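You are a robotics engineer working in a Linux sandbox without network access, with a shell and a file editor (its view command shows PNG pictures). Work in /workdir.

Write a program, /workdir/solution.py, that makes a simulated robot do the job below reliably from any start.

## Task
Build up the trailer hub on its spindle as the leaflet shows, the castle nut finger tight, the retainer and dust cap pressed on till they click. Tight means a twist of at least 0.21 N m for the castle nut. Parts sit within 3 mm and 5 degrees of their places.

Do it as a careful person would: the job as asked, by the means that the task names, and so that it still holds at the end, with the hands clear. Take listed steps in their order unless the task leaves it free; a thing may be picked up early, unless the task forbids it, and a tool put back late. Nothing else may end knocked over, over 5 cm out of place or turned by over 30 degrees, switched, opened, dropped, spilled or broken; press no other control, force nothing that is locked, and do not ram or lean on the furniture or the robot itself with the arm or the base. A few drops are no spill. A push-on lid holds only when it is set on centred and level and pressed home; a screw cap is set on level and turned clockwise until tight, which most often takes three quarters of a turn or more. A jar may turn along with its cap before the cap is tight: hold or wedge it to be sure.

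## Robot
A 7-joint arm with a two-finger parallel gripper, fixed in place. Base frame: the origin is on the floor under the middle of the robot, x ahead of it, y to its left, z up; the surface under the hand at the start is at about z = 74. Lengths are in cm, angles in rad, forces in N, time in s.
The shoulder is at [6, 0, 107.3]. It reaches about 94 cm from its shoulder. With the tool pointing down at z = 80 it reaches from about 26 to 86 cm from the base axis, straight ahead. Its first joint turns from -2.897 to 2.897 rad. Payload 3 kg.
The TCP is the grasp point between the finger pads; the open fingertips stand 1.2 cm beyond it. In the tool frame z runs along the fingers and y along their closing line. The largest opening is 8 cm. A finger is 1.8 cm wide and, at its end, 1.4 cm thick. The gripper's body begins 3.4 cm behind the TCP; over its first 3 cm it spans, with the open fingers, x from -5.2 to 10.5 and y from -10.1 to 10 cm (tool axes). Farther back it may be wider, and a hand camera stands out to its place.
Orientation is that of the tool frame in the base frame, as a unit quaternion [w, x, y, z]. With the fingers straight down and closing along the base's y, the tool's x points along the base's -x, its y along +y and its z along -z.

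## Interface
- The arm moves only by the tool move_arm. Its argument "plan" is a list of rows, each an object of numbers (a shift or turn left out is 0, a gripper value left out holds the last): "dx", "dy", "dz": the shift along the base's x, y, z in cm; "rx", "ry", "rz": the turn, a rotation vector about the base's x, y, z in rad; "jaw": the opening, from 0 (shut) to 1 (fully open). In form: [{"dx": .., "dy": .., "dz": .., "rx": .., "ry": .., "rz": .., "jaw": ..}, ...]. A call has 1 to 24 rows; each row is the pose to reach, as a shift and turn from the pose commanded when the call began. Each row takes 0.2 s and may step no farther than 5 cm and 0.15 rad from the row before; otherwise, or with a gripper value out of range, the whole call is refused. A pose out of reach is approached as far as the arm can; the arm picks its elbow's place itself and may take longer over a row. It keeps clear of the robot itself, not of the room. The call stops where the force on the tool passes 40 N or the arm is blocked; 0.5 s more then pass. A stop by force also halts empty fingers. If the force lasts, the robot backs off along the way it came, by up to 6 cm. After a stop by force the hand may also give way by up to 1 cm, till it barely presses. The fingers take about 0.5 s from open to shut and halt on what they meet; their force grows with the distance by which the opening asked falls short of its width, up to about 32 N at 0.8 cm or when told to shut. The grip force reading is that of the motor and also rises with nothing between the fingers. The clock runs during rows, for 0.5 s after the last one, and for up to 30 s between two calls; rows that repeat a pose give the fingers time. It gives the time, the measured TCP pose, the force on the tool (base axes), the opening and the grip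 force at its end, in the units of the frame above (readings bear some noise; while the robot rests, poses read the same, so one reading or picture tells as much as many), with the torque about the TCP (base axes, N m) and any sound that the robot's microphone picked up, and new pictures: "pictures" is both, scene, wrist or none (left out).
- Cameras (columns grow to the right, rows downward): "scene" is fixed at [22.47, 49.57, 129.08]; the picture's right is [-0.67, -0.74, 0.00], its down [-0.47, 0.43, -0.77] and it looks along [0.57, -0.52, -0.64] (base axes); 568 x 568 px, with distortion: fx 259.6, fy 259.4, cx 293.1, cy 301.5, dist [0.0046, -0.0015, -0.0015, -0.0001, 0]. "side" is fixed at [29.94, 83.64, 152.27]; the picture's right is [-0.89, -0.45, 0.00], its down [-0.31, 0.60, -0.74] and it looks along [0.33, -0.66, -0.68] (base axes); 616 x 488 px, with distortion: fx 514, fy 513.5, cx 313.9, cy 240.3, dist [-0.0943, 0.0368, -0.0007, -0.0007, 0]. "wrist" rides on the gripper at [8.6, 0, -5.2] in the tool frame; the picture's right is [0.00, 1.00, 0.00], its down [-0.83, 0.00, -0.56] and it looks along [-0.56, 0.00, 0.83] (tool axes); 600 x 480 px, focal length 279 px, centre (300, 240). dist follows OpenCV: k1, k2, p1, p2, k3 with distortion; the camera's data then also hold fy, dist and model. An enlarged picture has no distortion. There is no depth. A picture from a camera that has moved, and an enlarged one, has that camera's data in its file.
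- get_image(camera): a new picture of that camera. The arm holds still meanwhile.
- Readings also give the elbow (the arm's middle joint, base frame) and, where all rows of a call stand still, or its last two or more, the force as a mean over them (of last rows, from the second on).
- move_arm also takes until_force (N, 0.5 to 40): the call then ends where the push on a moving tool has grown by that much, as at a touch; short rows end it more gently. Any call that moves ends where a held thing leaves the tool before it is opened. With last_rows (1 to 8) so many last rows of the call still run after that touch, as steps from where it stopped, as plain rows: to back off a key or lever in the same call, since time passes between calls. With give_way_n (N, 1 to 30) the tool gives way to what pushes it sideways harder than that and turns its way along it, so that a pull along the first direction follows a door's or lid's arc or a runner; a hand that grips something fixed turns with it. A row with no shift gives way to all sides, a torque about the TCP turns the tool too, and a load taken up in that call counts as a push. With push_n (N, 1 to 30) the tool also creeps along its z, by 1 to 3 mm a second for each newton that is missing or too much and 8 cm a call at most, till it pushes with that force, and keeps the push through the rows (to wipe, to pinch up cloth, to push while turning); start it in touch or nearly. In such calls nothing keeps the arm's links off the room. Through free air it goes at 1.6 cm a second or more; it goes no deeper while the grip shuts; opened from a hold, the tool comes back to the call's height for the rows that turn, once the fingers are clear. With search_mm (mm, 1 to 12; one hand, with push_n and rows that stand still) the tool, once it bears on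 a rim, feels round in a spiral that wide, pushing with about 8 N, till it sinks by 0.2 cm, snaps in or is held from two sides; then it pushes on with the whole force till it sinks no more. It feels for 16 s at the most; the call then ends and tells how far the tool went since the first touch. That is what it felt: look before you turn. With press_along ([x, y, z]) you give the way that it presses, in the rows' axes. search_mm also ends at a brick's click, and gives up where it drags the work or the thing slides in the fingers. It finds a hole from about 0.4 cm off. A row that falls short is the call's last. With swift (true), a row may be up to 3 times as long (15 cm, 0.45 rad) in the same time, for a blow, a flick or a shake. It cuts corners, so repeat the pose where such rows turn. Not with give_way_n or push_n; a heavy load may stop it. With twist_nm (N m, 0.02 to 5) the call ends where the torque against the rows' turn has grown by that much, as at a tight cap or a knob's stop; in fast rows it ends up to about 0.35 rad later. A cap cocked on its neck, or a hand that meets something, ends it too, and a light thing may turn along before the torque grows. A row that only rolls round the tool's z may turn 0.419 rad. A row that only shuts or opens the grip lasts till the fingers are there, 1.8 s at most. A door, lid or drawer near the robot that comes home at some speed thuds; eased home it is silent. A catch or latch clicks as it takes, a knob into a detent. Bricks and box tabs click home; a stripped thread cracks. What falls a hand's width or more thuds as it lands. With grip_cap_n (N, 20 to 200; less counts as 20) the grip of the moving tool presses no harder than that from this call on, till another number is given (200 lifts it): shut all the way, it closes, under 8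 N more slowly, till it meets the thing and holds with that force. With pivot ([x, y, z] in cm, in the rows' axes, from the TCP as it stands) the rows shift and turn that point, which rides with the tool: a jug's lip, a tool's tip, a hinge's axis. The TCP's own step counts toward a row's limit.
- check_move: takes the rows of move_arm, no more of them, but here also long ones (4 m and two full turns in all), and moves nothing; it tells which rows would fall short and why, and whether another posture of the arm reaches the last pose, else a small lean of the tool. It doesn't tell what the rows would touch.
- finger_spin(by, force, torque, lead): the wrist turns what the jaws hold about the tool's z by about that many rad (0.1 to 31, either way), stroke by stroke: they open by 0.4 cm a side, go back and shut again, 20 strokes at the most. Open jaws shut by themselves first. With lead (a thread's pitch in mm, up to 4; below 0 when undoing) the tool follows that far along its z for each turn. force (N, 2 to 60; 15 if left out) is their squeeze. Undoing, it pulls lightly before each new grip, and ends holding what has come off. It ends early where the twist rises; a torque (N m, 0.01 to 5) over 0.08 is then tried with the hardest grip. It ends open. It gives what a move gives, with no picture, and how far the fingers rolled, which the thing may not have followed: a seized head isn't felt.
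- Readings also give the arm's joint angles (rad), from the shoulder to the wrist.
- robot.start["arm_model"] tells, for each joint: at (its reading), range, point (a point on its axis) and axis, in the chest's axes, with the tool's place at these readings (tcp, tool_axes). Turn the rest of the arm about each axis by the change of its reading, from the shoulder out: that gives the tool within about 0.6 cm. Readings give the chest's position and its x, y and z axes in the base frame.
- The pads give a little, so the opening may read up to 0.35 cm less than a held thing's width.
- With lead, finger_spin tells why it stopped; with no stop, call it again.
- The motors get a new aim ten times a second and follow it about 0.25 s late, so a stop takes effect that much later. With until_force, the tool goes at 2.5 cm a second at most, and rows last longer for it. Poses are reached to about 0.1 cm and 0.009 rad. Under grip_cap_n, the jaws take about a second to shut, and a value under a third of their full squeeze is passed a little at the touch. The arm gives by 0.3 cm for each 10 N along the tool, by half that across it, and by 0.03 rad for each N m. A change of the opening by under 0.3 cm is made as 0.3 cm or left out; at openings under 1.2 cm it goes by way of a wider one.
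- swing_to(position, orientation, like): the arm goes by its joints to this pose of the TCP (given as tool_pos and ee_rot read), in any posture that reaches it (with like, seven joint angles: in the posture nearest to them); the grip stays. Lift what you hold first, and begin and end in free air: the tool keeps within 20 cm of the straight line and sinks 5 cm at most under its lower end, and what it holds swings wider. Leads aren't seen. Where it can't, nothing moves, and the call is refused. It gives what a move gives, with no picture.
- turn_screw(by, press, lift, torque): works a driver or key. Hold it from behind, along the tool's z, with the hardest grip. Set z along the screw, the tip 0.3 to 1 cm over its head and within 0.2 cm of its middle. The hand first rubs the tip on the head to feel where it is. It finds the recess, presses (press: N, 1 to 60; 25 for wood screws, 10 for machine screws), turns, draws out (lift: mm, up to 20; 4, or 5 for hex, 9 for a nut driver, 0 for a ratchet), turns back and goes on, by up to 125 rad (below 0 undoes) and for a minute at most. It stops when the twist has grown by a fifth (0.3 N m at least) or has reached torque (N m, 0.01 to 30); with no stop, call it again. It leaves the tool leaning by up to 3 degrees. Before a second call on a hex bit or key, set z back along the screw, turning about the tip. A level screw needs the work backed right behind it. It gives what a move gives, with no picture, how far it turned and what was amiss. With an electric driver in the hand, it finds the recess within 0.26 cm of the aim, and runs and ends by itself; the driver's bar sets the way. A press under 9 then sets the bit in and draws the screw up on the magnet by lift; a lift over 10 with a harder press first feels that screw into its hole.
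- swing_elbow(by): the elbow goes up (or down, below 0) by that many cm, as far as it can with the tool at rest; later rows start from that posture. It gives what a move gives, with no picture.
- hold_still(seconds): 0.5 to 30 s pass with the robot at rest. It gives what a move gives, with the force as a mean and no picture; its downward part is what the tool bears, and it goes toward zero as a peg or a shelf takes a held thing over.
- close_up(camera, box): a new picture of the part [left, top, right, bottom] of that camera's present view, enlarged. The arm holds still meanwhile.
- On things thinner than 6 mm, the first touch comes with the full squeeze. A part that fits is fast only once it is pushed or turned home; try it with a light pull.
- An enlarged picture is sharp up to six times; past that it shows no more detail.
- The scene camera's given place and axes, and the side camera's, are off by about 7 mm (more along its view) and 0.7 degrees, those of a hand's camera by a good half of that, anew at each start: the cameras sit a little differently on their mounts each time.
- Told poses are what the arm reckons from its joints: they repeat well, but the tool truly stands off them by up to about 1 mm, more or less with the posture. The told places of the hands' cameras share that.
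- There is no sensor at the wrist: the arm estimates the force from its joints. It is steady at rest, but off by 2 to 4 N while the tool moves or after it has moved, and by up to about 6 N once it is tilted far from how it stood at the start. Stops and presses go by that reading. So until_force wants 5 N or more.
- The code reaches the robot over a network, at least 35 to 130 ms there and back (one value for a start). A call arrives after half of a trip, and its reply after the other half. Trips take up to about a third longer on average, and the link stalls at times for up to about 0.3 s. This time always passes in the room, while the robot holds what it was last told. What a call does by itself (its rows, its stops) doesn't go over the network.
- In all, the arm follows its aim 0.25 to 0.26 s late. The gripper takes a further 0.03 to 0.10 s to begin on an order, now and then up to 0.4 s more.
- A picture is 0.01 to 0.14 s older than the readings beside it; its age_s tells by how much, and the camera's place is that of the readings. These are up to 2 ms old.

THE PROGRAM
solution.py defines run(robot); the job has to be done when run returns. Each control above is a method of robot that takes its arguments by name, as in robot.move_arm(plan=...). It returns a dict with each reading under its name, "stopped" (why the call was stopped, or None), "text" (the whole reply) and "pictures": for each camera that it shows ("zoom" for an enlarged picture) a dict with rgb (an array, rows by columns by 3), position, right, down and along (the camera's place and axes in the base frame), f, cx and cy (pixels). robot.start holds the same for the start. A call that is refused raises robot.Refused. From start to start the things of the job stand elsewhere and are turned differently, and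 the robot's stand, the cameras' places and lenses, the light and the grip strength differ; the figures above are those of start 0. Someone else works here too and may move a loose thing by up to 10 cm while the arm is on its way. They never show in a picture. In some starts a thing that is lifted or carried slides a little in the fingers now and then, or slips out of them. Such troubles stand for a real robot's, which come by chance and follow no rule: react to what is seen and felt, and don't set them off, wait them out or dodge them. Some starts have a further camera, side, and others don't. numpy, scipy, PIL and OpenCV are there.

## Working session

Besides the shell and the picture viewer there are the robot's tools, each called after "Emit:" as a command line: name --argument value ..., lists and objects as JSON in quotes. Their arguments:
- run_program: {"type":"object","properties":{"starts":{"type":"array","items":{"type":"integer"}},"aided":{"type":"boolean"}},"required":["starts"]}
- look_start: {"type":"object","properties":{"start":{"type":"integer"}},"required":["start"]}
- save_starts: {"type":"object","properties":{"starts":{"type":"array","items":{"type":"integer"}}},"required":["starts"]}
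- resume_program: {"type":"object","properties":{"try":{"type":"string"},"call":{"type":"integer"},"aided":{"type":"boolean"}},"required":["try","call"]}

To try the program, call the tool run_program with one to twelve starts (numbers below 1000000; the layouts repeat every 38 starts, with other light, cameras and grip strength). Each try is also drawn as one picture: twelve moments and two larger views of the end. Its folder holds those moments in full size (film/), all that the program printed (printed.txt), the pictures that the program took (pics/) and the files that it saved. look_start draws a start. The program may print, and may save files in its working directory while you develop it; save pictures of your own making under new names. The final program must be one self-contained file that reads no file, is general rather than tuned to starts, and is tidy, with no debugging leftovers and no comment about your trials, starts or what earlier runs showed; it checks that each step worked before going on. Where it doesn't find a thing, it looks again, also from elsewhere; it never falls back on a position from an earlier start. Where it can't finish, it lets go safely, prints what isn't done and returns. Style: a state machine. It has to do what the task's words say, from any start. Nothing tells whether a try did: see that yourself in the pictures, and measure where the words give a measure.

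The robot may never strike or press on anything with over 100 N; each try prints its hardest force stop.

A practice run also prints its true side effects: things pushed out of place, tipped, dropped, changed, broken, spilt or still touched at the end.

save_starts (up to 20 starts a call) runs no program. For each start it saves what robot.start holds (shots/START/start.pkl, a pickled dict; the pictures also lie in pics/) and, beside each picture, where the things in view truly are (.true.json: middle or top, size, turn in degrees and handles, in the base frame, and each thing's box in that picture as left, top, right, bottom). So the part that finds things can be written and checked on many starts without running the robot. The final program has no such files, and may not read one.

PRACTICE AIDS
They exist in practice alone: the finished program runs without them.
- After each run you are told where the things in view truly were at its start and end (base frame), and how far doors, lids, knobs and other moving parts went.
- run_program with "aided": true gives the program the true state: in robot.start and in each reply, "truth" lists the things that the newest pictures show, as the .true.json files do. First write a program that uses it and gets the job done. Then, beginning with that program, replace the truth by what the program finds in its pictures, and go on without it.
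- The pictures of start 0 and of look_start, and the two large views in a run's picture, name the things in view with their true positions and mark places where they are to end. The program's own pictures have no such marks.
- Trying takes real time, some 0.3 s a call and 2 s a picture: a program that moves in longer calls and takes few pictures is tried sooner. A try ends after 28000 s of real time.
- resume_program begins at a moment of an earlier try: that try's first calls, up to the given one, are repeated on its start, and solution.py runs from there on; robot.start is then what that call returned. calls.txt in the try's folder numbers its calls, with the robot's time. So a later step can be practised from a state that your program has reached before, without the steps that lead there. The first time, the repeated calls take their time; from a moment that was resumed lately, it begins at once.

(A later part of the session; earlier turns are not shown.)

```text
4 spin:0.85[![69. 25.]] spin:0.72[![83. 73.]] spin:0.59[![83.  3.]] seal:0.97(0.4) bear:0.87(0.5) bear:0.84(0.4) bear:0.33[!reta] bear:0.31[![82. 23.]] hub:0.88(0.8) hub:0.66[![83. 44.]] hub:0.58[![21. 37.]] hub:0.57[![21. 70.]] hub:0.57[![21. 66.]] hub:0.54[![22. 15.]] hub:0.49[![21.  6.]] hub:0.41[![83. 25.]] hub:0.31[![83. 18.]] wash:0.95(0.6) nut:0.98(0.4) nut:0.80[![81. 70.]] nut:0.72[![81.  7.]] nut:0.66[![67. 30.]] nut:0.66[![70. 20.]] nut:0.64[![81.  1.]] nut:0.59[!bear] nut:0.53[!bear] nut:0.35[!reta] reta:0.88(0.5) cap:1.00(0.8) cap:0.75[![65. 42.]] cap:0.73[![79. 22.]] cap:0.70[![81. 33.]] cap:0.70[![82. 27.]] cap:0.70[![79. -2.]] cap:0.69[![82. 48.]] cap:0.69[![78. 78.]] cap:0.67[![24. 53.]] cap:0.67[![24. 27.]] cap:0.67[![24. 75.]] cap:0.67[![24. 47.]] cap:0.67[![24. 68.]] cap:0.67[![24. 39.]]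 cap:0.67[![24. 34.]] cap:0.67[![24. 15.]] cap:0.67[![24. 63.]] cap:0.64[![24.  5.]] cap:0.64[!bear] cap:0.50[![18. 35.]] cap:0.50[![18. 35.]] cap:0.50[![18. 35.]] cap:0.50[![18. 36.]] cap:0.50[![18. 36.]] cap:0.50[![18. 36.]] cap:0.50[![18. 36.]] cap:0.50[![18. 37.]] cap:0.50[![18. 37.]] cap:0.50[![18. 37.]] cap:0.50[![18. 37.]] cap:0.50[![18. 38.]] cap:0.50[![18. 38.]] cap:0.50[![18. 38.]] cap:0.50[![18. 38.]] cap:0.50[![18. 39.]] cap:0.50[![18. 39.]] cap:0.50[![18. 39.]] cap:0.50[![18. 39.]] cap:0.50[![18. 40.]] cap:0.50[![18. 40.]] cap:0.50[![18. 40.]] cap:0.50[![18. 40.]] cap:0.50[![18. 41.]] cap:0.50[![18. 41.]] cap:0.50[![18. 41.]] cap:0.50[![18. 41.]] cap:0.50[![18. 42.]] cap:0.50[![18. 42.]] cap:0.50[![18. 42.]] cap:0.50[![18. 42.]] cap:0.50[![18. 43.]] cap:0.50[![18. 43.]] cap:0.50[![18. 43.]] cap:0.50[![18. 43.]] cap:0.50[![18. 44.]] cap:0.50[![18. 44.]] cap:0.50[![18. 44.]] cap:0.50[![18. 44.]] cap:0.50[![18. 45.]] cap:0.50[![18. 45.]] cap:0.50[![18. 45.]] cap:0.50[![18. 45.]] cap:0.50[![18. 46.]] cap:0.50[![18. 46.]] cap:0.50[![18. 46.]] cap:0.50[![18. 46.]] cap:0.50[![18. 47.]] cap:0.50[![18. 47.]] cap:0.50[![18. 47.]] cap:0.50[![18. 47.]] cap:0.50[![18. 48.]] cap:0.50[![18. 48.]] cap:0.50[![18. 48.]] cap:0.50[![18. 48.]] cap:0.50[![18. 49.]] cap:0.50[![18. 49.]] cap:0.50[![18. 49.]] cap:0.50[![18. 49.]] cap:0.50[![18. 50.]] cap:0.50[![18. 50.]] cap:0.50[![18. 50.]] cap:0.50[![18. 50.]] cap:0.50[![18. 51.]] cap:0.50[![18. 51.]] cap:0.50[![18. 51.]] cap:0.50[![18. 51.]] cap:0.50[![18. 52.]] cap:0.50[![18. 52.]] cap:0.50[![18. 52.]] cap:0.50[![18. 52.]] cap:0.50[![18. 53.]] cap:0.50[![18. 53.]] cap:0.50[![18. 53.]] cap:0.50[![18. 53.]] cap:0.50[![18. 54.]] cap:0.50[![18. 54.]] cap:0.50[![18. 54.]] cap:0.50[![18. 54.]] cap:0.50[![18. 55.]] cap:0.50[![18. 55.]]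 cap:0.50[![18. 55.]] cap:0.50[![18. 55.]] cap:0.50[![18. 56.]] cap:0.50[![18. 56.]] cap:0.50[![18. 56.]] cap:0.50[![18. 56.]] cap:0.50[![18. 57.]] cap:0.50[![18. 57.]] cap:0.50[![18. 57.]] cap:0.50[![18. 57.]] cap:0.50[![18. 58.]] cap:0.50[![18. 58.]] cap:0.50[![18. 58.]] cap:0.50[![18. 58.]] cap:0.50[![18. 59.]] cap:0.50[![18. 59.]] cap:0.50[![18. 59.]] cap:0.50[![18. 59.]] cap:0.50[![18. 60.]] cap:0.50[![18. 60.]] cap:0.50[![18. 60.]] cap:0.50[![18. 60.]] cap:0.50[![18. 61.]] cap:0.50[![18. 61.]] cap:0.50[![18. 61.]] cap:0.50[![18. 61.]] cap:0.50[![18. 62.]] cap:0.50[![18. 62.]] cap:0.50[![18. 62.]] cap:0.50[![18. 62.]] cap:0.50[![18. 63.]] cap:0.50[![18. 63.]] cap:0.50[![18. 63.]] cap:0.50[![18. 63.]] cap:0.50[![18. 64.]] cap:0.50[![18. 64.]] cap:0.50[![18. 64.]] cap:0.50[![18. 64.]] cap:0.50[![18. 65.]] cap:0.50[![18. 65.]] cap:0.50[![18. 65.]] cap:0.50[![18. 65.]] cap:0.50[![18. 66.]] cap:0.50[![18. 66.]] cap:0.50[![18. 66.]] cap:0.50[![18. 66.]] cap:0.50[![18. 67.]] cap:0.50[![18. 67.]] cap:0.50[![18. 67.]] cap:0.50[![18. 67.]] cap:0.50[![18. 68.]] cap:0.50[![18. 68.]] cap:0.50[![18. 68.]] cap:0.50[![18. 68.]] cap:0.50[![18. 69.]] cap:0.50[![18. 69.]] cap:0.50[![18. 69.]] cap:0.50[![18. 69.]] cap:0.50[![18. 70.]] cap:0.50[![18. 70.]] cap:0.50[![18. 70.]] cap:0.50[![18. 70.]] cap:0.50[![18. 71.]] cap:0.50[![18. 71.]] cap:0.50[![18. 71.]] cap:0.50[![18. 71.]] cap:0.50[![18. 72.]] cap:0.50[![18. 72.]] cap:0.50[![18. 72.]] cap:0.50[![18. 72.]] cap:0.50[![18. 73.]] cap:0.50[![18. 73.]] cap:0.50[![18. 73.]] cap:0.50[![18. 35.]] cap:0.50[![18. 35.]] cap:0.50[![18. 35.]] cap:0.50[![18. 35.]] cap:0.50[![18. 36.]] cap:0.50[![18. 36.]] cap:0.50[![18. 36.]] cap:0.50[![18. 36.]] cap:0.50[![18. 37.]] cap:0.50[![18. 37.]] cap:0.50[![18. 37.]] cap:0.50[![18. 37.]] cap:0.50[![18.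 38.]] cap:0.50[![18. 38.]] cap:0.50[![18. 38.]] cap:0.50[![18. 38.]] cap:0.50[![18. 39.]] cap:0.50[![18. 39.]] cap:0.50[![18. 39.]] cap:0.50[![18. 39.]] cap:0.50[![18. 40.]] cap:0.50[![18. 40.]] cap:0.50[![18. 40.]] cap:0.50[![18. 40.]] cap:0.50[![18. 41.]] cap:0.50[![18. 41.]] cap:0.50[![18. 41.]] cap:0.50[![18. 41.]] cap:0.50[![18. 42.]] cap:0.50[![18. 42.]] cap:0.50[![18. 42.]] cap:0.50[![18. 42.]] cap:0.50[![18. 43.]] cap:0.50[![18. 43.]] cap:0.50[![18. 43.]] cap:0.50[![18. 43.]] cap:0.50[![18. 44.]] cap:0.50[![18. 44.]] cap:0.50[![18. 44.]] cap:0.50[![18. 44.]] cap:0.50[![18. 45.]] cap:0.50[![18. 45.]] cap:0.50[![18. 45.]] cap:0.50[![18. 45.]] cap:0.50[![18. 46.]] cap:0.50[![18. 46.]] cap:0.50[![18. 46.]] cap:0.50[![18. 46.]] cap:0.50[![18. 47.]] cap:0.50[![18. 47.]] cap:0.50[![18. 47.]] cap:0.50[![18. 47.]] cap:0.50[![18. 48.]] cap:0.50[![18. 48.]] cap:0.50[![18. 48.]] cap:0.50[![18. 48.]] cap:0.50[![18. 49.]] cap:0.50[![18. 49.]] cap:0.50[![18. 49.]] cap:0.50[![18. 49.]] cap:0.50[![18. 50.]] cap:0.50[![18. 50.]] cap:0.50[![18. 50.]] cap:0.50[![18. 50.]] cap:0.50[![18. 51.]] cap:0.50[![18. 51.]] cap:0.50[![18. 51.]] cap:0.50[![18. 51.]] cap:0.50[![18. 52.]] cap:0.50[![18. 52.]] cap:0.50[![18. 52.]] cap:0.50[![18. 52.]] cap:0.50[![18. 53.]] cap:0.50[![18. 53.]] cap:0.50[![18. 53.]] cap:0.50[![18. 53.]] cap:0.50[![18. 54.]] cap:0.50[![18. 54.]] cap:0.50[![18. 54.]] cap:0.50[![18. 54.]] cap:0.50[![18. 55.]] cap:0.50[![18. 55.]] cap:0.50[![18. 55.]] cap:0.50[![18. 55.]] cap:0.50[![18. 56.]] cap:0.50[![18. 56.]] cap:0.50[![18. 56.]] cap:0.50[![18. 56.]] cap:0.50[![18. 57.]] cap:0.50[![18. 57.]] cap:0.50[![18. 57.]] cap:0.50[![18. 57.]] cap:0.50[![18. 58.]] cap:0.50[![18. 58.]] cap:0.50[![18. 58.]] cap:0.50[![18. 58.]] cap:0.50[![18. 59.]] cap:0.50[![18. 59.]] cap:0.50[![18.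 59.]] cap:0.50[![18. 59.]] cap:0.50[![18. 60.]] cap:0.50[![18. 60.]] cap:0.50[![18. 60.]] cap:0.50[![18. 60.]] cap:0.50[![18. 61.]] cap:0.50[![18. 61.]] cap:0.50[![18. 61.]] cap:0.50[![18. 61.]] cap:0.50[![18. 62.]] cap:0.50[![18. 62.]] cap:0.50[![18. 62.]] cap:0.50[![18. 62.]] cap:0.50[![18. 63.]] cap:0.50[![18. 63.]] cap:0.50[![18. 63.]] cap:0.50[![18. 63.]] cap:0.50[![18. 64.]] cap:0.50[![18. 64.]] cap:0.50[![18. 64.]] cap:0.50[![18. 64.]] cap:0.50[![18. 65.]] cap:0.50[![18. 65.]] cap:0.50[![18. 65.]] cap:0.50[![18. 65.]] cap:0.50[![18. 66.]] cap:0.50[![18. 66.]] cap:0.50[![18. 66.]] cap:0.50[![18. 66.]] cap:0.50[![18. 67.]] cap:0.50[![18. 67.]] cap:0.50[![18. 67.]] cap:0.50[![18. 67.]] cap:0.50[![18. 68.]] cap:0.50[![18. 68.]] cap:0.50[![18. 68.]] cap:0.50[![18. 68.]] cap:0.50[![18. 69.]] cap:0.50[![18. 69.]] cap:0.50[![18. 69.]] cap:0.50[![18. 69.]] cap:0.50[![18. 70.]] cap:0.50[![18. 70.]] cap:0.50[![18. 70.]] cap:0.50[![18. 70.]] cap:0.50[![18. 71.]] cap:0.50[![18. 71.]] cap:0.50[![18. 71.]] cap:0.50[![18. 71.]] cap:0.50[![18. 72.]] cap:0.50[![18. 72.]] cap:0.50[![18. 72.]] cap:0.50[![18. 72.]] cap:0.50[![18. 73.]] cap:0.50[![18. 73.]] cap:0.50[![18. 73.]] cap:0.50[![18. 73.]] cap:0.50[![18. 35.]] cap:0.50[![18. 35.]] cap:0.50[![18. 35.]] cap:0.50[![18. 35.]] cap:0.50[![18. 36.]] cap:0.50[![18. 36.]] cap:0.50[![18. 36.]] cap:0.50[![18. 36.]] cap:0.50[![18. 37.]] cap:0.50[![18. 37.]] cap:0.50[![18. 37.]] cap:0.50[![18. 37.]] cap:0.50[![18. 38.]] cap:0.50[![18. 38.]] cap:0.50[![18. 38.]] cap:0.50[![18. 38.]] cap:0.50[![18. 39.]] cap:0.50[![18. 39.]] cap:0.50[![18. 39.]] cap:0.50[![18. 39.]] cap:0.50[![18. 40.]] cap:0.50[![18. 40.]] cap:0.50[![18. 40.]] cap:0.50[![18. 40.]] cap:0.50[![18. 41.]] cap:0.50[![18. 41.]] cap:0.50[![18. 41.]] cap:0.50[![18. 41.]] cap:0.50[![18.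 42.]] cap:0.50[![18. 42.]] cap:0.50[![18. 42.]] cap:0.50[![18. 42.]] cap:0.50[![18. 43.]] cap:0.50[![18. 43.]] cap:0.50[![18. 43.]] cap:0.50[![18. 43.]] cap:0.50[![18. 44.]] cap:0.50[![18. 44.]] cap:0.50[![18. 44.]] cap:0.50[![18. 44.]] cap:0.50[![18. 45.]] cap:0.50[![18. 45.]] cap:0.50[![18. 45.]] cap:0.50[![18. 45.]] cap:0.50[![18. 46.]] cap:0.50[![18. 46.]] cap:0.50[![18. 46.]] cap:0.50[![18. 46.]] cap:0.50[![18. 47.]] cap:0.50[![18. 47.]] cap:0.50[![18. 47.]] cap:0.50[![18. 47.]] cap:0.50[![18. 48.]] cap:0.50[![18. 48.]] cap:0.50[![18. 48.]] cap:0.50[![18. 48.]] cap:0.50[![18. 49.]] cap:0.50[![18. 49.]] cap:0.50[![18. 49.]] cap:0.50[![18. 49.]] cap:0.50[![18. 50.]] cap:0.50[![18. 50.]] cap:0.50[![18. 50.]] cap:0.50[![18. 50.]] cap:0.50[![18. 51.]] cap:0.50[![18. 51.]] cap:0.50[![18. 51.]] cap:0.50[![18. 51.]] cap:0.50[![18. 52.]] cap:0.50[![18. 52.]] cap:0.50[![18. 52.]] cap:0.50[![18. 52.]] cap:0.50[![18. 53.]] cap:0.50[![18. 53.]] cap:0.50[![18. 53.]] cap:0.50[![18. 53.]] cap:0.50[![18. 54.]] cap:0.50[![18. 54.]] cap:0.50[![18. 54.]] cap:0.50[![18. 54.]] cap:0.50[![18. 55.]] cap:0.50[![18. 55.]] cap:0.50[![18. 55.]] cap:0.50[![18. 55.]] cap:0.50[![18. 56.]] cap:0.50[![18. 56.]] cap:0.50[![18. 56.]] cap:0.50[![18. 56.]] cap:0.50[![18. 57.]] cap:0.50[![18. 57.]] cap:0.50[![18. 57.]] cap:0.50[![18. 57.]] cap:0.50[![18. 58.]] cap:0.50[![18. 58.]] cap:0.50[![18. 58.]] cap:0.50[![18. 58.]] cap:0.50[![18. 59.]] cap:0.50[![18. 59.]] cap:0.50[![18. 59.]] cap:0.50[![18. 59.]] cap:0.50[![18. 60.]] cap:0.50[![18. 60.]] cap:0.50[![18. 60.]] cap:0.50[![18. 60.]] cap:0.50[![18. 61.]] cap:0.50[![18. 61.]] cap:0.50[![18. 61.]] cap:0.50[![18. 61.]] cap:0.50[![18. 62.]] cap:0.50[![18. 62.]] cap:0.50[![18. 62.]] cap:0.50[![18. 62.]] cap:0.50[![18. 63.]] cap:0.50[![18. 63.]] cap:0.50[![18.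 63.]] cap:0.50[![18. 63.]] cap:0.50[![18. 64.]] cap:0.50[![18. 64.]] cap:0.50[![18. 64.]] cap:0.50[![18. 64.]] cap:0.50[![18. 65.]] cap:0.50[![18. 65.]] cap:0.50[![18. 65.]] cap:0.50[![18. 65.]] cap:0.50[![18. 66.]] cap:0.50[![18. 66.]] cap:0.50[![18. 66.]] cap:0.50[![18. 66.]] cap:0.50[![18. 67.]] cap:0.50[![18. 67.]] cap:0.50[![18. 67.]] cap:0.50[![18. 67.]] cap:0.50[![18. 68.]] cap:0.50[![18. 68.]] cap:0.50[![18. 68.]] cap:0.50[![18. 68.]] cap:0.50[![18. 69.]] cap:0.50[![18. 69.]] cap:0.50[![18. 69.]] cap:0.50[![18. 69.]] cap:0.50[![18. 70.]] cap:0.50[![18. 70.]] cap:0.50[![18. 70.]] cap:0.50[![18. 70.]] cap:0.50[![18. 71.]] cap:0.50[![18. 71.]] cap:0.50[![18. 71.]] cap:0.50[![18. 71.]] cap:0.50[![18. 72.]] cap:0.50[![18. 72.]] cap:0.50[![18. 72.]] cap:0.50[![18. 72.]] cap:0.50[![18. 73.]] cap:0.50[![18. 73.]] cap:0.50[![18. 73.]] cap:0.50[![18. 73.]] cap:0.50[![19.  4.]] cap:0.50[![19.  4.]] cap:0.50[![19.  4.]] cap:0.50[![19.  5.]] cap:0.50[![19.  5.]] cap:0.50[![19.  5.]] cap:0.50[![19.  5.]] cap:0.50[![19.  6.]] cap:0.50[![19.  6.]] cap:0.50[![19.  6.]] cap:0.45[!bear] MISS []
< truncated lines 10-35 >
...[![95. 26.]] cap:0.50[![95. 29.]] cap:0.50[![95. 30.]] cap:0.50[![95. 30.]] cap:0.50[![95. 30.]] cap:0.50[![95. 30.]] cap:0.50[![95. 31.]] cap:0.50[![95. 31.]] cap:0.50[![95. 31.]] cap:0.50[![95. 31.]] cap:0.50[![95. 32.]] cap:0.50[![95. 32.]] cap:0.50[![95. 32.]] cap:0.50[![95. 32.]] cap:0.50[![95. 33.]] cap:0.50[![95. 33.]] cap:0.50[![95. 33.]] cap:0.50[![95. 33.]] cap:0.50[![95. 34.]] cap:0.50[![95. 34.]] cap:0.50[![95. 34.]] cap:0.50[![95. 34.]] cap:0.50[![95. 35.]] cap:0.50[![95. 35.]] cap:0.50[![95. 35.]] cap:0.50[![95. 35.]] cap:0.50[![95. 36.]] cap:0.50[![95. 36.]] cap:0.50[![95. 36.]] cap:0.50[![95. 36.]] cap:0.50[![95. 37.]] cap:0.50[![95. 37.]] cap:0.50[![95.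 37.]] cap:0.50[![95. 37.]] cap:0.50[![95. 38.]] cap:0.50[![95. 38.]] cap:0.50[![95. 38.]] cap:0.50[![95. 38.]] cap:0.50[![95. 39.]] cap:0.50[![95. 39.]] cap:0.50[![95. 39.]] cap:0.50[![95. 39.]] cap:0.50[![95. 40.]] cap:0.50[![95. 40.]] cap:0.50[![95. 40.]] cap:0.50[![95. 40.]] cap:0.50[![95. 41.]] cap:0.50[![95. 41.]] cap:0.50[![95. 41.]] cap:0.50[![95. 41.]] cap:0.50[![95. 42.]] cap:0.50[![95. 42.]] cap:0.50[![95. 42.]] cap:0.50[![95. 42.]] cap:0.50[![95. 43.]] cap:0.50[![95. 43.]] cap:0.50[![95. 43.]] cap:0.50[![95. 43.]] cap:0.50[![95. 44.]] cap:0.50[![95. 44.]] cap:0.50[![95. 44.]] cap:0.50[![95. 44.]] cap:0.50[![95. 45.]] cap:0.50[![95. 45.]] cap:0.50[![95. 23.]] cap:0.50[![95. 24.]] cap:0.50[![95. 24.]] cap:0.50[![95. 24.]] cap:0.50[![95. 24.]] cap:0.50[![95. 25.]] cap:0.50[![95. 25.]] cap:0.50[![95. 25.]] cap:0.50[![95. 25.]] cap:0.50[![95. 26.]] cap:0.50[![95. 26.]] cap:0.50[![95. 26.]] cap:0.50[![95. 26.]] cap:0.50[![95. 29.]] cap:0.50[![95. 29.]] cap:0.50[![95. 29.]] cap:0.50[![95. 30.]] cap:0.50[![95. 30.]] cap:0.50[![95. 30.]] cap:0.50[![95. 30.]] cap:0.50[![95. 31.]] cap:0.50[![95. 31.]] cap:0.50[![95. 31.]] cap:0.50[![95. 31.]] cap:0.50[![95. 32.]] cap:0.50[![95. 32.]] cap:0.50[![95. 32.]] cap:0.50[![95. 32.]] cap:0.50[![95. 33.]] cap:0.50[![95. 33.]] cap:0.50[![95. 33.]] cap:0.50[![95. 33.]] cap:0.50[![95. 34.]] cap:0.50[![95. 34.]] cap:0.50[![95. 34.]] cap:0.50[![95. 34.]] cap:0.50[![95. 35.]] cap:0.50[![95. 35.]] cap:0.50[![95. 35.]] cap:0.50[![95. 35.]] cap:0.50[![95. 36.]] cap:0.50[![95. 36.]] cap:0.50[![95. 36.]] cap:0.50[![95. 36.]] cap:0.50[![95. 37.]] cap:0.50[![95. 37.]] cap:0.50[![95. 37.]] cap:0.50[![95. 37.]] cap:0.50[![95. 38.]] cap:0.50[![95. 38.]] cap:0.50[![95. 38.]] cap:0.50[![95. 38.]] cap:0.50[![95. 39.]] cap:0.50[![95. 39.]] cap:0.50[![95.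 39.]] cap:0.50[![95. 39.]] cap:0.50[![95. 40.]] cap:0.50[![95. 40.]] cap:0.50[![95. 40.]] cap:0.50[![95. 40.]] cap:0.50[![95. 41.]] cap:0.50[![95. 41.]] cap:0.50[![95. 41.]] cap:0.50[![95. 41.]] cap:0.50[![95. 42.]] cap:0.50[![95. 42.]] cap:0.50[![95. 42.]] cap:0.50[![95. 42.]] cap:0.50[![95. 43.]] cap:0.50[![95. 43.]] cap:0.50[![95. 43.]] cap:0.50[![95. 43.]] cap:0.50[![95. 44.]] cap:0.50[![95. 44.]] cap:0.50[![95. 44.]] cap:0.50[![95. 44.]] cap:0.50[![95. 45.]] cap:0.50[![95. 45.]] cap:0.50[![95. 23.]] cap:0.50[![95. 24.]] cap:0.50[![95. 24.]] cap:0.50[![95. 24.]] cap:0.50[![95. 24.]] cap:0.50[![95. 25.]] cap:0.50[![95. 25.]] cap:0.50[![95. 25.]] cap:0.50[![95. 25.]] cap:0.50[![95. 26.]] cap:0.50[![95. 26.]] cap:0.50[![95. 26.]] cap:0.50[![95. 26.]] cap:0.50[![95. 27.]] cap:0.50[![95. 27.]] cap:0.50[![95. 27.]] cap:0.50[![95. 27.]] cap:0.50[![95. 28.]] cap:0.50[![95. 28.]] cap:0.50[![95. 28.]] cap:0.50[![95. 28.]] cap:0.50[![95. 29.]] cap:0.50[![95. 29.]] cap:0.50[![95. 29.]] cap:0.50[![95. 29.]] cap:0.50[![95. 30.]] cap:0.50[![95. 30.]] cap:0.50[![95. 30.]] cap:0.50[![95. 30.]] cap:0.50[![95. 31.]] cap:0.50[![95. 31.]] cap:0.50[![95. 31.]] cap:0.50[![95. 31.]] cap:0.50[![95. 32.]] cap:0.50[![95. 32.]] cap:0.50[![95. 32.]] cap:0.50[![95. 32.]] cap:0.50[![95. 33.]] cap:0.50[![95. 33.]] cap:0.50[![95. 33.]] cap:0.50[![95. 33.]] cap:0.50[![95. 34.]] cap:0.50[![95. 34.]] cap:0.50[![95. 34.]] cap:0.50[![95. 34.]] cap:0.50[![95. 35.]] cap:0.50[![95. 35.]] cap:0.50[![95. 35.]] cap:0.50[![95. 35.]] cap:0.50[![95. 36.]] cap:0.50[![95. 36.]] cap:0.50[![95. 36.]] cap:0.50[![95. 36.]] cap:0.50[![95. 37.]] cap:0.50[![95. 37.]] cap:0.50[![95. 37.]] cap:0.50[![95. 37.]] cap:0.50[![95. 38.]] cap:0.50[![95. 38.]] cap:0.50[![95. 38.]] cap:0.50[![95. 38.]] cap:0.50[![95. 39.]] cap:0.50[![95.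 39.]] cap:0.50[![95. 39.]] cap:0.50[![95. 39.]] cap:0.50[![95. 40.]] cap:0.50[![95. 40.]] cap:0.50[![95. 40.]] cap:0.50[![95. 40.]] cap:0.50[![95. 41.]] cap:0.50[![95. 41.]] cap:0.50[![95. 41.]] cap:0.50[![95. 41.]] cap:0.50[![95. 42.]] cap:0.50[![95. 42.]] cap:0.50[![95. 42.]] cap:0.50[![95. 42.]] cap:0.50[![95. 43.]] cap:0.50[![95. 43.]] cap:0.50[![95. 43.]] cap:0.50[![95. 43.]] cap:0.50[![95. 44.]] cap:0.50[![95. 44.]] cap:0.50[![95. 44.]] cap:0.50[![95. 44.]] cap:0.50[![95. 45.]] cap:0.50[![95. 45.]] cap:0.50[![96. 24.]] cap:0.50[![96. 24.]] cap:0.50[![96. 24.]] cap:0.50[![96. 24.]] cap:0.50[![96. 25.]] cap:0.50[![96. 25.]] cap:0.50[![96. 25.]] cap:0.50[![96. 25.]] cap:0.50[![96. 26.]] cap:0.50[![96. 26.]] cap:0.50[![96. 26.]] cap:0.50[![96. 26.]] cap:0.50[![96. 27.]] cap:0.50[![96. 27.]] cap:0.50[![96. 27.]] cap:0.50[![96. 27.]] cap:0.50[![96. 28.]] cap:0.50[![96. 28.]] cap:0.50[![96. 28.]] cap:0.50[![96. 28.]] cap:0.50[![96. 29.]] cap:0.50[![96. 29.]] cap:0.50[![96. 29.]] cap:0.50[![96. 29.]] cap:0.50[![96. 30.]] cap:0.50[![96. 30.]] cap:0.50[![96. 30.]] cap:0.50[![96. 30.]] cap:0.50[![96. 31.]] cap:0.50[![96. 31.]] cap:0.50[![96. 31.]] cap:0.50[![96. 31.]] cap:0.50[![96. 32.]] cap:0.50[![96. 32.]] cap:0.50[![96. 32.]] cap:0.50[![96. 32.]] cap:0.50[![96. 33.]] cap:0.50[![96. 33.]] cap:0.50[![96. 33.]] cap:0.50[![96. 33.]] cap:0.50[![96. 34.]] cap:0.50[![96. 34.]] cap:0.50[![96. 34.]] cap:0.50[![96. 34.]] cap:0.50[![96. 35.]] cap:0.50[![96. 35.]] cap:0.50[![96. 35.]] cap:0.50[![96. 35.]] cap:0.50[![96. 36.]] cap:0.50[![96. 36.]] cap:0.50[![96. 36.]] cap:0.50[![96. 36.]] cap:0.50[![96. 37.]] cap:0.50[![96. 37.]] cap:0.50[![96. 37.]] cap:0.50[![96. 37.]] cap:0.50[![96. 38.]] cap:0.50[![96. 38.]] cap:0.50[![96. 38.]] cap:0.50[![96. 38.]] cap:0.50[![96. 39.]] cap:0.50[![96.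 39.]] cap:0.50[![96. 39.]] cap:0.50[![96. 39.]] cap:0.50[![96. 40.]] cap:0.50[![96. 40.]] cap:0.50[![96. 40.]] cap:0.50[![96. 40.]] cap:0.50[![96. 41.]] cap:0.50[![96. 41.]] cap:0.50[![96. 41.]] cap:0.50[![96. 41.]] cap:0.50[![96. 42.]] cap:0.50[![96. 42.]] cap:0.50[![96. 42.]] cap:0.50[![96. 42.]] cap:0.50[![96. 43.]] cap:0.50[![96. 43.]] cap:0.50[![96. 43.]] cap:0.50[![96. 43.]] cap:0.50[![96. 44.]] cap:0.50[![96. 44.]] cap:0.50[![96. 44.]] cap:0.50[![96. 44.]] cap:0.50[![96. 45.]] cap:0.50[![96. 45.]] cap:0.50[![96. 24.]] cap:0.50[![96. 24.]] cap:0.50[![96. 24.]] cap:0.50[![96. 24.]] cap:0.50[![96. 25.]] cap:0.50[![96. 25.]] cap:0.50[![96. 25.]] cap:0.50[![96. 25.]] cap:0.50[![96. 26.]] cap:0.50[![96. 26.]] cap:0.50[![96. 26.]] cap:0.50[![96. 26.]] cap:0.50[![96. 27.]] cap:0.50[![96. 27.]] cap:0.50[![96. 27.]] cap:0.50[![96. 27.]] cap:0.50[![96. 28.]] cap:0.50[![96. 28.]] cap:0.50[![96. 28.]] cap:0.50[![96. 28.]] cap:0.50[![96. 29.]] cap:0.50[![96. 29.]] cap:0.50[![96. 29.]] cap:0.50[![96. 29.]] cap:0.50[![96. 30.]] cap:0.50[![96. 30.]] cap:0.50[![96. 30.]] cap:0.50[![96. 30.]] cap:0.50[![96. 31.]] cap:0.50[![96. 31.]] cap:0.50[![96. 31.]] cap:0.50[![96. 31.]] cap:0.50[![96. 32.]] cap:0.50[![96. 32.]] cap:0.50[![96. 32.]] cap:0.50[![96. 32.]] cap:0.50[![96. 33.]] cap:0.50[![96. 33.]] cap:0.50[![96. 33.]] cap:0.50[![96. 33.]] cap:0.50[![96. 34.]] cap:0.50[![96. 34.]] cap:0.50[![96. 34.]] cap:0.50[![96. 34.]] cap:0.50[![96. 35.]] cap:0.50[![96. 35.]] cap:0.50[![96. 35.]] cap:0.50[![96. 35.]] cap:0.50[![96. 36.]] cap:0.50[![96. 36.]] cap:0.50[![96. 36.]] cap:0.50[![96. 36.]] cap:0.50[![96. 37.]] cap:0.50[![96. 37.]] cap:0.50[![96. 37.]] cap:0.50[![96. 37.]] cap:0.50[![96. 38.]] cap:0.50[![96. 38.]] cap:0.50[![96. 38.]] cap:0.50[![96. 38.]] cap:0.50[![96. 39.]] cap:0.50[![96.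 39.]] cap:0.50[![96. 39.]] cap:0.50[![96. 39.]] cap:0.50[![96. 40.]] cap:0.50[![96. 40.]] cap:0.50[![96. 40.]] cap:0.50[![96. 40.]] cap:0.50[![96. 41.]] cap:0.50[![96. 41.]] cap:0.50[![96. 41.]] cap:0.50[![96. 41.]] cap:0.50[![96. 42.]] cap:0.50[![96. 42.]] cap:0.50[![96. 42.]] cap:0.50[![96. 42.]] cap:0.50[![96. 43.]] cap:0.50[![96. 43.]] cap:0.50[![96. 43.]] cap:0.50[![96. 43.]] cap:0.50[![96. 44.]] cap:0.50[![96. 44.]] cap:0.50[![96. 44.]] cap:0.50[![96. 44.]] cap:0.50[![96. 45.]] cap:0.50[![96. 45.]] cap:0.50[![96. 24.]] cap:0.50[![96. 24.]] cap:0.50[![96. 24.]] cap:0.50[![96. 25.]] cap:0.50[![96. 25.]] cap:0.50[![96. 25.]] cap:0.50[![96. 25.]] cap:0.50[![96. 26.]] cap:0.50[![96. 26.]] cap:0.50[![96. 26.]] cap:0.50[![96. 26.]] cap:0.50[![96. 27.]] cap:0.50[![96. 27.]] cap:0.50[![96. 27.]] cap:0.50[![96. 27.]] cap:0.50[![96. 28.]] cap:0.50[![96. 28.]] cap:0.50[![96. 28.]] cap:0.50[![96. 28.]] cap:0.50[![96. 29.]] cap:0.50[![96. 29.]] cap:0.50[![96. 29.]] cap:0.50[![96. 29.]] cap:0.50[![96. 30.]] cap:0.50[![96. 30.]] cap:0.50[![96. 30.]] cap:0.50[![96. 30.]] cap:0.50[![96. 31.]] cap:0.50[![96. 31.]] cap:0.50[![96. 31.]] cap:0.50[![96. 31.]] cap:0.50[![96. 32.]] cap:0.50[![96. 32.]] cap:0.50[![96. 32.]] cap:0.50[![96. 32.]] cap:0.50[![96. 33.]] cap:0.50[![96. 33.]] cap:0.50[![96. 33.]] cap:0.50[![96. 33.]] cap:0.50[![96. 34.]] cap:0.50[![96. 34.]] cap:0.50[![96. 34.]] cap:0.50[![96. 34.]] cap:0.50[![96. 35.]] cap:0.50[![96. 35.]] cap:0.50[![96. 35.]] cap:0.50[![96. 35.]] cap:0.50[![96. 36.]] cap:0.50[![96. 36.]] cap:0.50[![96. 36.]] cap:0.50[![96. 36.]] cap:0.50[![96. 37.]] cap:0.50[![96. 37.]] cap:0.50[![96. 37.]] cap:0.50[![96. 37.]] cap:0.50[![96. 38.]] cap:0.50[![96. 38.]] cap:0.50[![96. 38.]] cap:0.50[![96. 38.]] cap:0.50[![96. 39.]] cap:0.50[![96. 39.]] cap:0.50[![96.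 39.]] cap:0.50[![96. 39.]] cap:0.50[![96. 40.]] cap:0.50[![96. 40.]] cap:0.50[![96. 40.]] cap:0.50[![96. 40.]] cap:0.50[![96. 41.]] cap:0.50[![96. 41.]] cap:0.50[![96. 41.]] cap:0.50[![96. 41.]] cap:0.50[![96. 42.]] cap:0.50[![96. 42.]] cap:0.50[![96. 42.]] cap:0.50[![96. 42.]] cap:0.50[![96. 43.]] cap:0.50[![96. 43.]] cap:0.50[![96. 43.]] cap:0.50[![96. 43.]] cap:0.50[![96. 44.]] cap:0.50[![96. 44.]] cap:0.50[![96. 44.]] cap:0.50[![96. 44.]] cap:0.50[![96. 45.]] cap:0.50[![96. 45.]] cap:0.50[![96. 24.]] cap:0.50[![96. 24.]] cap:0.50[![96. 25.]] cap:0.50[![96. 25.]] cap:0.50[![96. 25.]] cap:0.50[![96. 25.]] cap:0.50[![96. 26.]] cap:0.50[![96. 26.]] cap:0.50[![96. 26.]] cap:0.50[![96. 26.]] cap:0.50[![96. 27.]] cap:0.50[![96. 27.]] cap:0.50[![96. 27.]] cap:0.50[![96. 27.]] cap:0.50[![96. 28.]] cap:0.50[![96. 28.]] cap:0.50[![96. 28.]] cap:0.50[![96. 28.]] cap:0.50[![96. 29.]] cap:0.50[![96. 29.]] cap:0.50[![96. 29.]] cap:0.50[![96. 29.]] cap:0.50[![96. 30.]] cap:0.50[![96. 30.]] cap:0.50[![96. 30.]] cap:0.50[![96. 30.]] cap:0.50[![96. 31.]] cap:0.50[![96. 31.]] cap:0.50[![96. 31.]] cap:0.50[![96. 31.]] cap:0.50[![96. 32.]] cap:0.50[![96. 32.]] cap:0.50[![96. 32.]] cap:0.50[![96. 32.]] cap:0.50[![96. 33.]] cap:0.50[![96. 33.]] cap:0.50[![96. 33.]] cap:0.50[![96. 33.]] cap:0.50[![96. 34.]] cap:0.50[![96. 34.]] cap:0.50[![96. 34.]] cap:0.50[![96. 34.]] cap:0.50[![96. 35.]] cap:0.50[![96. 35.]] cap:0.50[![96. 35.]] cap:0.50[![96. 35.]] cap:0.50[![96. 36.]] cap:0.50[![96. 36.]] cap:0.50[![96. 36.]] cap:0.50[![96. 36.]] cap:0.50[![96. 37.]] cap:0.50[![96. 37.]] cap:0.50[![96. 37.]] cap:0.50[![96. 37.]] cap:0.50[![96. 38.]] cap:0.50[![96. 38.]] cap:0.50[![96. 38.]] cap:0.50[![96. 38.]] cap:0.50[![96. 39.]] cap:0.50[![96. 39.]] cap:0.50[![96. 39.]] cap:0.50[![96. 39.]] cap:0.50[![96.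 40.]] cap:0.50[![96. 40.]] cap:0.50[![96. 40.]] cap:0.50[![96. 40.]] cap:0.50[![96. 41.]] cap:0.50[![96. 41.]] cap:0.50[![96. 41.]] cap:0.50[![96. 41.]] cap:0.50[![96. 42.]] cap:0.50[![96. 42.]] cap:0.50[![96. 42.]] cap:0.50[![96. 42.]] cap:0.50[![96. 43.]] cap:0.50[![96. 43.]] cap:0.50[![96. 43.]] cap:0.50[![96. 43.]] cap:0.50[![96. 44.]] cap:0.50[![96. 44.]] cap:0.50[![96. 44.]] cap:0.50[![96. 44.]] cap:0.50[![96. 45.]] cap:0.50[![96. 45.]] cap:0.44[![ 96. -43.]] cap:0.41[![ 63. -36.]] cap:0.39[![ 57. -35.]] MISS ['seal', 'bearing', 'nut']
    spindle [62.63 34.11 73.95] 0.09 0.63 r 66.1 near [(9.9, 'hub'), (13.2, 'nut'), (13.6, 'cap')] 1.2
18 spin:0.86[![ 64. -10.]] spin:0.69[![84. 21.]] spin:0.69[![ 84. -40.]] seal:1.00(0.5) bear:0.89(0.5) bear:0.82(0.6) bear:0.39[!reta] bear:0.30[![ 81. -34.]] hub:0.57(1.3) hub:0.42[![84. -3.]] hub:0.39[![ 84. -27.]] wash:0.97(0.2) nut:0.98(0.5) nut:0.75[![ 81. -37.]] nut:0.67[![ 66. -13.]] nut:0.66[![64. -4.]] nut:0.66[![81. 17.]] nut:0.66[![84. 18.]] nut:0.58[!bear] nut:0.51[!bear] nut:0.50[![82. 23.]] nut:0.50[![83. 23.]] nut:0.50[![83. 23.]] nut:0.50[![83. 23.]] nut:0.50[![83. 23.]] nut:0.50[![83. 24.]] nut:0.50[![83. 23.]] nut:0.50[![83. 23.]] nut:0.50[![83. 24.]] nut:0.50[![83. 23.]] nut:0.50[![83. 23.]] nut:0.50[![83. 24.]] nut:0.50[![83. 24.]] nut:0.50[![84. 23.]] nut:0.50[![84. 23.]] nut:0.50[![84. 24.]] nut:0.50[![84. 24.]] nut:0.50[![84. 24.]] nut:0.50[![84. 23.]] nut:0.50[![84. 23.]] nut:0.50[![84. 24.]] nut:0.50[![84. 24.]] nut:0.50[![84. 24.]] nut:0.50[![84. 24.]] reta:0.92(0.3) cap:0.97(0.9) cap:0.81[![73. -9.]] cap:0.79[![82.  1.]] cap:0.73[![73. 16.]] cap:0.73[![71. 21.]] cap:0.71[![ 82. -11.]] cap:0.71[![ 82. -22.]] cap:0.71[![ 82. -28.]] cap:0.65[![83. 28.]] cap:0.64[![ 79. -43.]] cap:0.64[!bear] cap:0.63[![ 83.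 -47.]] cap:0.50[!bear] MISS []
    spindle [62.31 -9.71 74.54] 0.0 0.92 r 57.1 near [(11.5, 'seal'), (12.0, 'nut'), (16.2, 'retainer')] 1.4
19 spin:0.83[![64. -2.]] seal:0.98(0.3) bear:0.93(0.6) bear:0.82(0.9) hub:0.88(0.3) hub:0.56[![84. 17.]] hub:0.33[![80. -5.]] hub:0.32[!cap] hub:0.30[![81.  1.]] wash:0.94(1.5) nut:0.94(0.7) nut:0.67[![62.  5.]] nut:0.66[![65. -6.]] nut:0.65[![67.  1.]] nut:0.59[!bear] nut:0.58[!bear] nut:0.43[![84. 49.]] nut:0.39[![84. 53.]] cap:0.92(0.6) cap:0.79[![74. -7.]] cap:0.75[![67. 20.]] cap:0.72[![83. 56.]] cap:0.71[![83.  7.]] cap:0.71[![83. -7.]] cap:0.70[![84. 20.]] cap:0.69[![ 84. -23.]] cap:0.62[!bear] cap:0.54[!bear] cap:0.32[![ 21. -11.]] MISS ['retainer']
    spindle [62.19 -0.19 75.08] -0.0 0.91 r 56.2 near [(10.2, 'nut'), (13.5, 'cap'), (15.2, 'bearing')] 1.4
```

```bash
cd /workdir && ls -la . src dev runs | head -80 && wc -l src/*.py dev/*.py
```

```text
.:
total 36
drwxr-xr-x  8 agent agent 4096 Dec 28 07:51 .
drwxr-xr-x 22 root  root  4096 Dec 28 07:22 ..
drwxr-xr-x  2 agent agent 4096 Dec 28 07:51 dev
drwxr-xr-x  2 agent agent 4096 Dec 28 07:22 pics
drwxr-xr-x 12 agent agent 4096 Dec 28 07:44 runs
drwxr-xr-x 22 agent agent 4096 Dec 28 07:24 shots
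-rw-r--r--  1 agent agent 3711 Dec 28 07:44 solution.py
drwxr-xr-x  2 agent agent 4096 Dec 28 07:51 src
drwxr-xr-x  3 agent agent 4096 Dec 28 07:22 start0

dev:
total 40
drwxr-xr-x 2 agent agent 4096 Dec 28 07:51 .
drwxr-xr-x 8 agent agent 4096 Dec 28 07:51 ..
-rw-r--r-- 1 agent agent 3208 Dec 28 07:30 base.py
-rw-r--r-- 1 agent agent  176 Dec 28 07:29 cal0.npy
-rw-r--r-- 1 agent agent 2823 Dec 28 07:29 fit1.py
-rw-r--r-- 1 agent agent 1974 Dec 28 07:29 fit2.py
-rw-r--r-- 1 agent agent 2412 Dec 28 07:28 geo.py
-rw-r--r-- 1 agent agent  572 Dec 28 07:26 mont.py
-rw-r--r-- 1 agent agent  471 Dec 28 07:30 show.py
-rw-r--r-- 1 agent agent 1494 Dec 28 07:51 t_spot.py

runs:
total 48
drwxr-xr-x 12 agent agent 4096 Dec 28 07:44 .
drwxr-xr-x  8 agent agent 4096 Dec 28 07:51 ..
drwxr-xr-x  4 agent agent 4096 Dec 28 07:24 002_start0
drwxr-xr-x  4 agent agent 4096 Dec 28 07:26 003_start0
drwxr-xr-x  4 agent agent 4096 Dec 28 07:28 004_start0
drwxr-xr-x  4 agent agent 4096 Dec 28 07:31 005_start0
drwxr-xr-x  4 agent agent 4096 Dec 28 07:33 006_start0
drwxr-xr-x  4 agent agent 4096 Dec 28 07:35 007_start0
drwxr-xr-x  4 agent agent 4096 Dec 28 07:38 008_start0
drwxr-xr-x  4 agent agent 4096 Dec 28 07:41 009_start0
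drwxr-xr-x  4 agent agent 4096 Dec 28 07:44 010_start0
drwxr-xr-x  4 agent agent 4096 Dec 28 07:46 011_start0

src:
total 28
drwxr-xr-x 2 agent agent  4096 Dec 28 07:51 .
drwxr-xr-x 8 agent agent  4096 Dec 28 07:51 ..
-rw-r--r-- 1 agent agent 17607 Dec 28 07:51 a_vision.py
  375 src/a_vision.py
   61 dev/base.py
   52 dev/fit1.py
   35 dev/fit2.py
   47 dev/geo.py
   12 dev/mont.py
    7 dev/show.py
   21 dev/t_spot.py
  610 total
```

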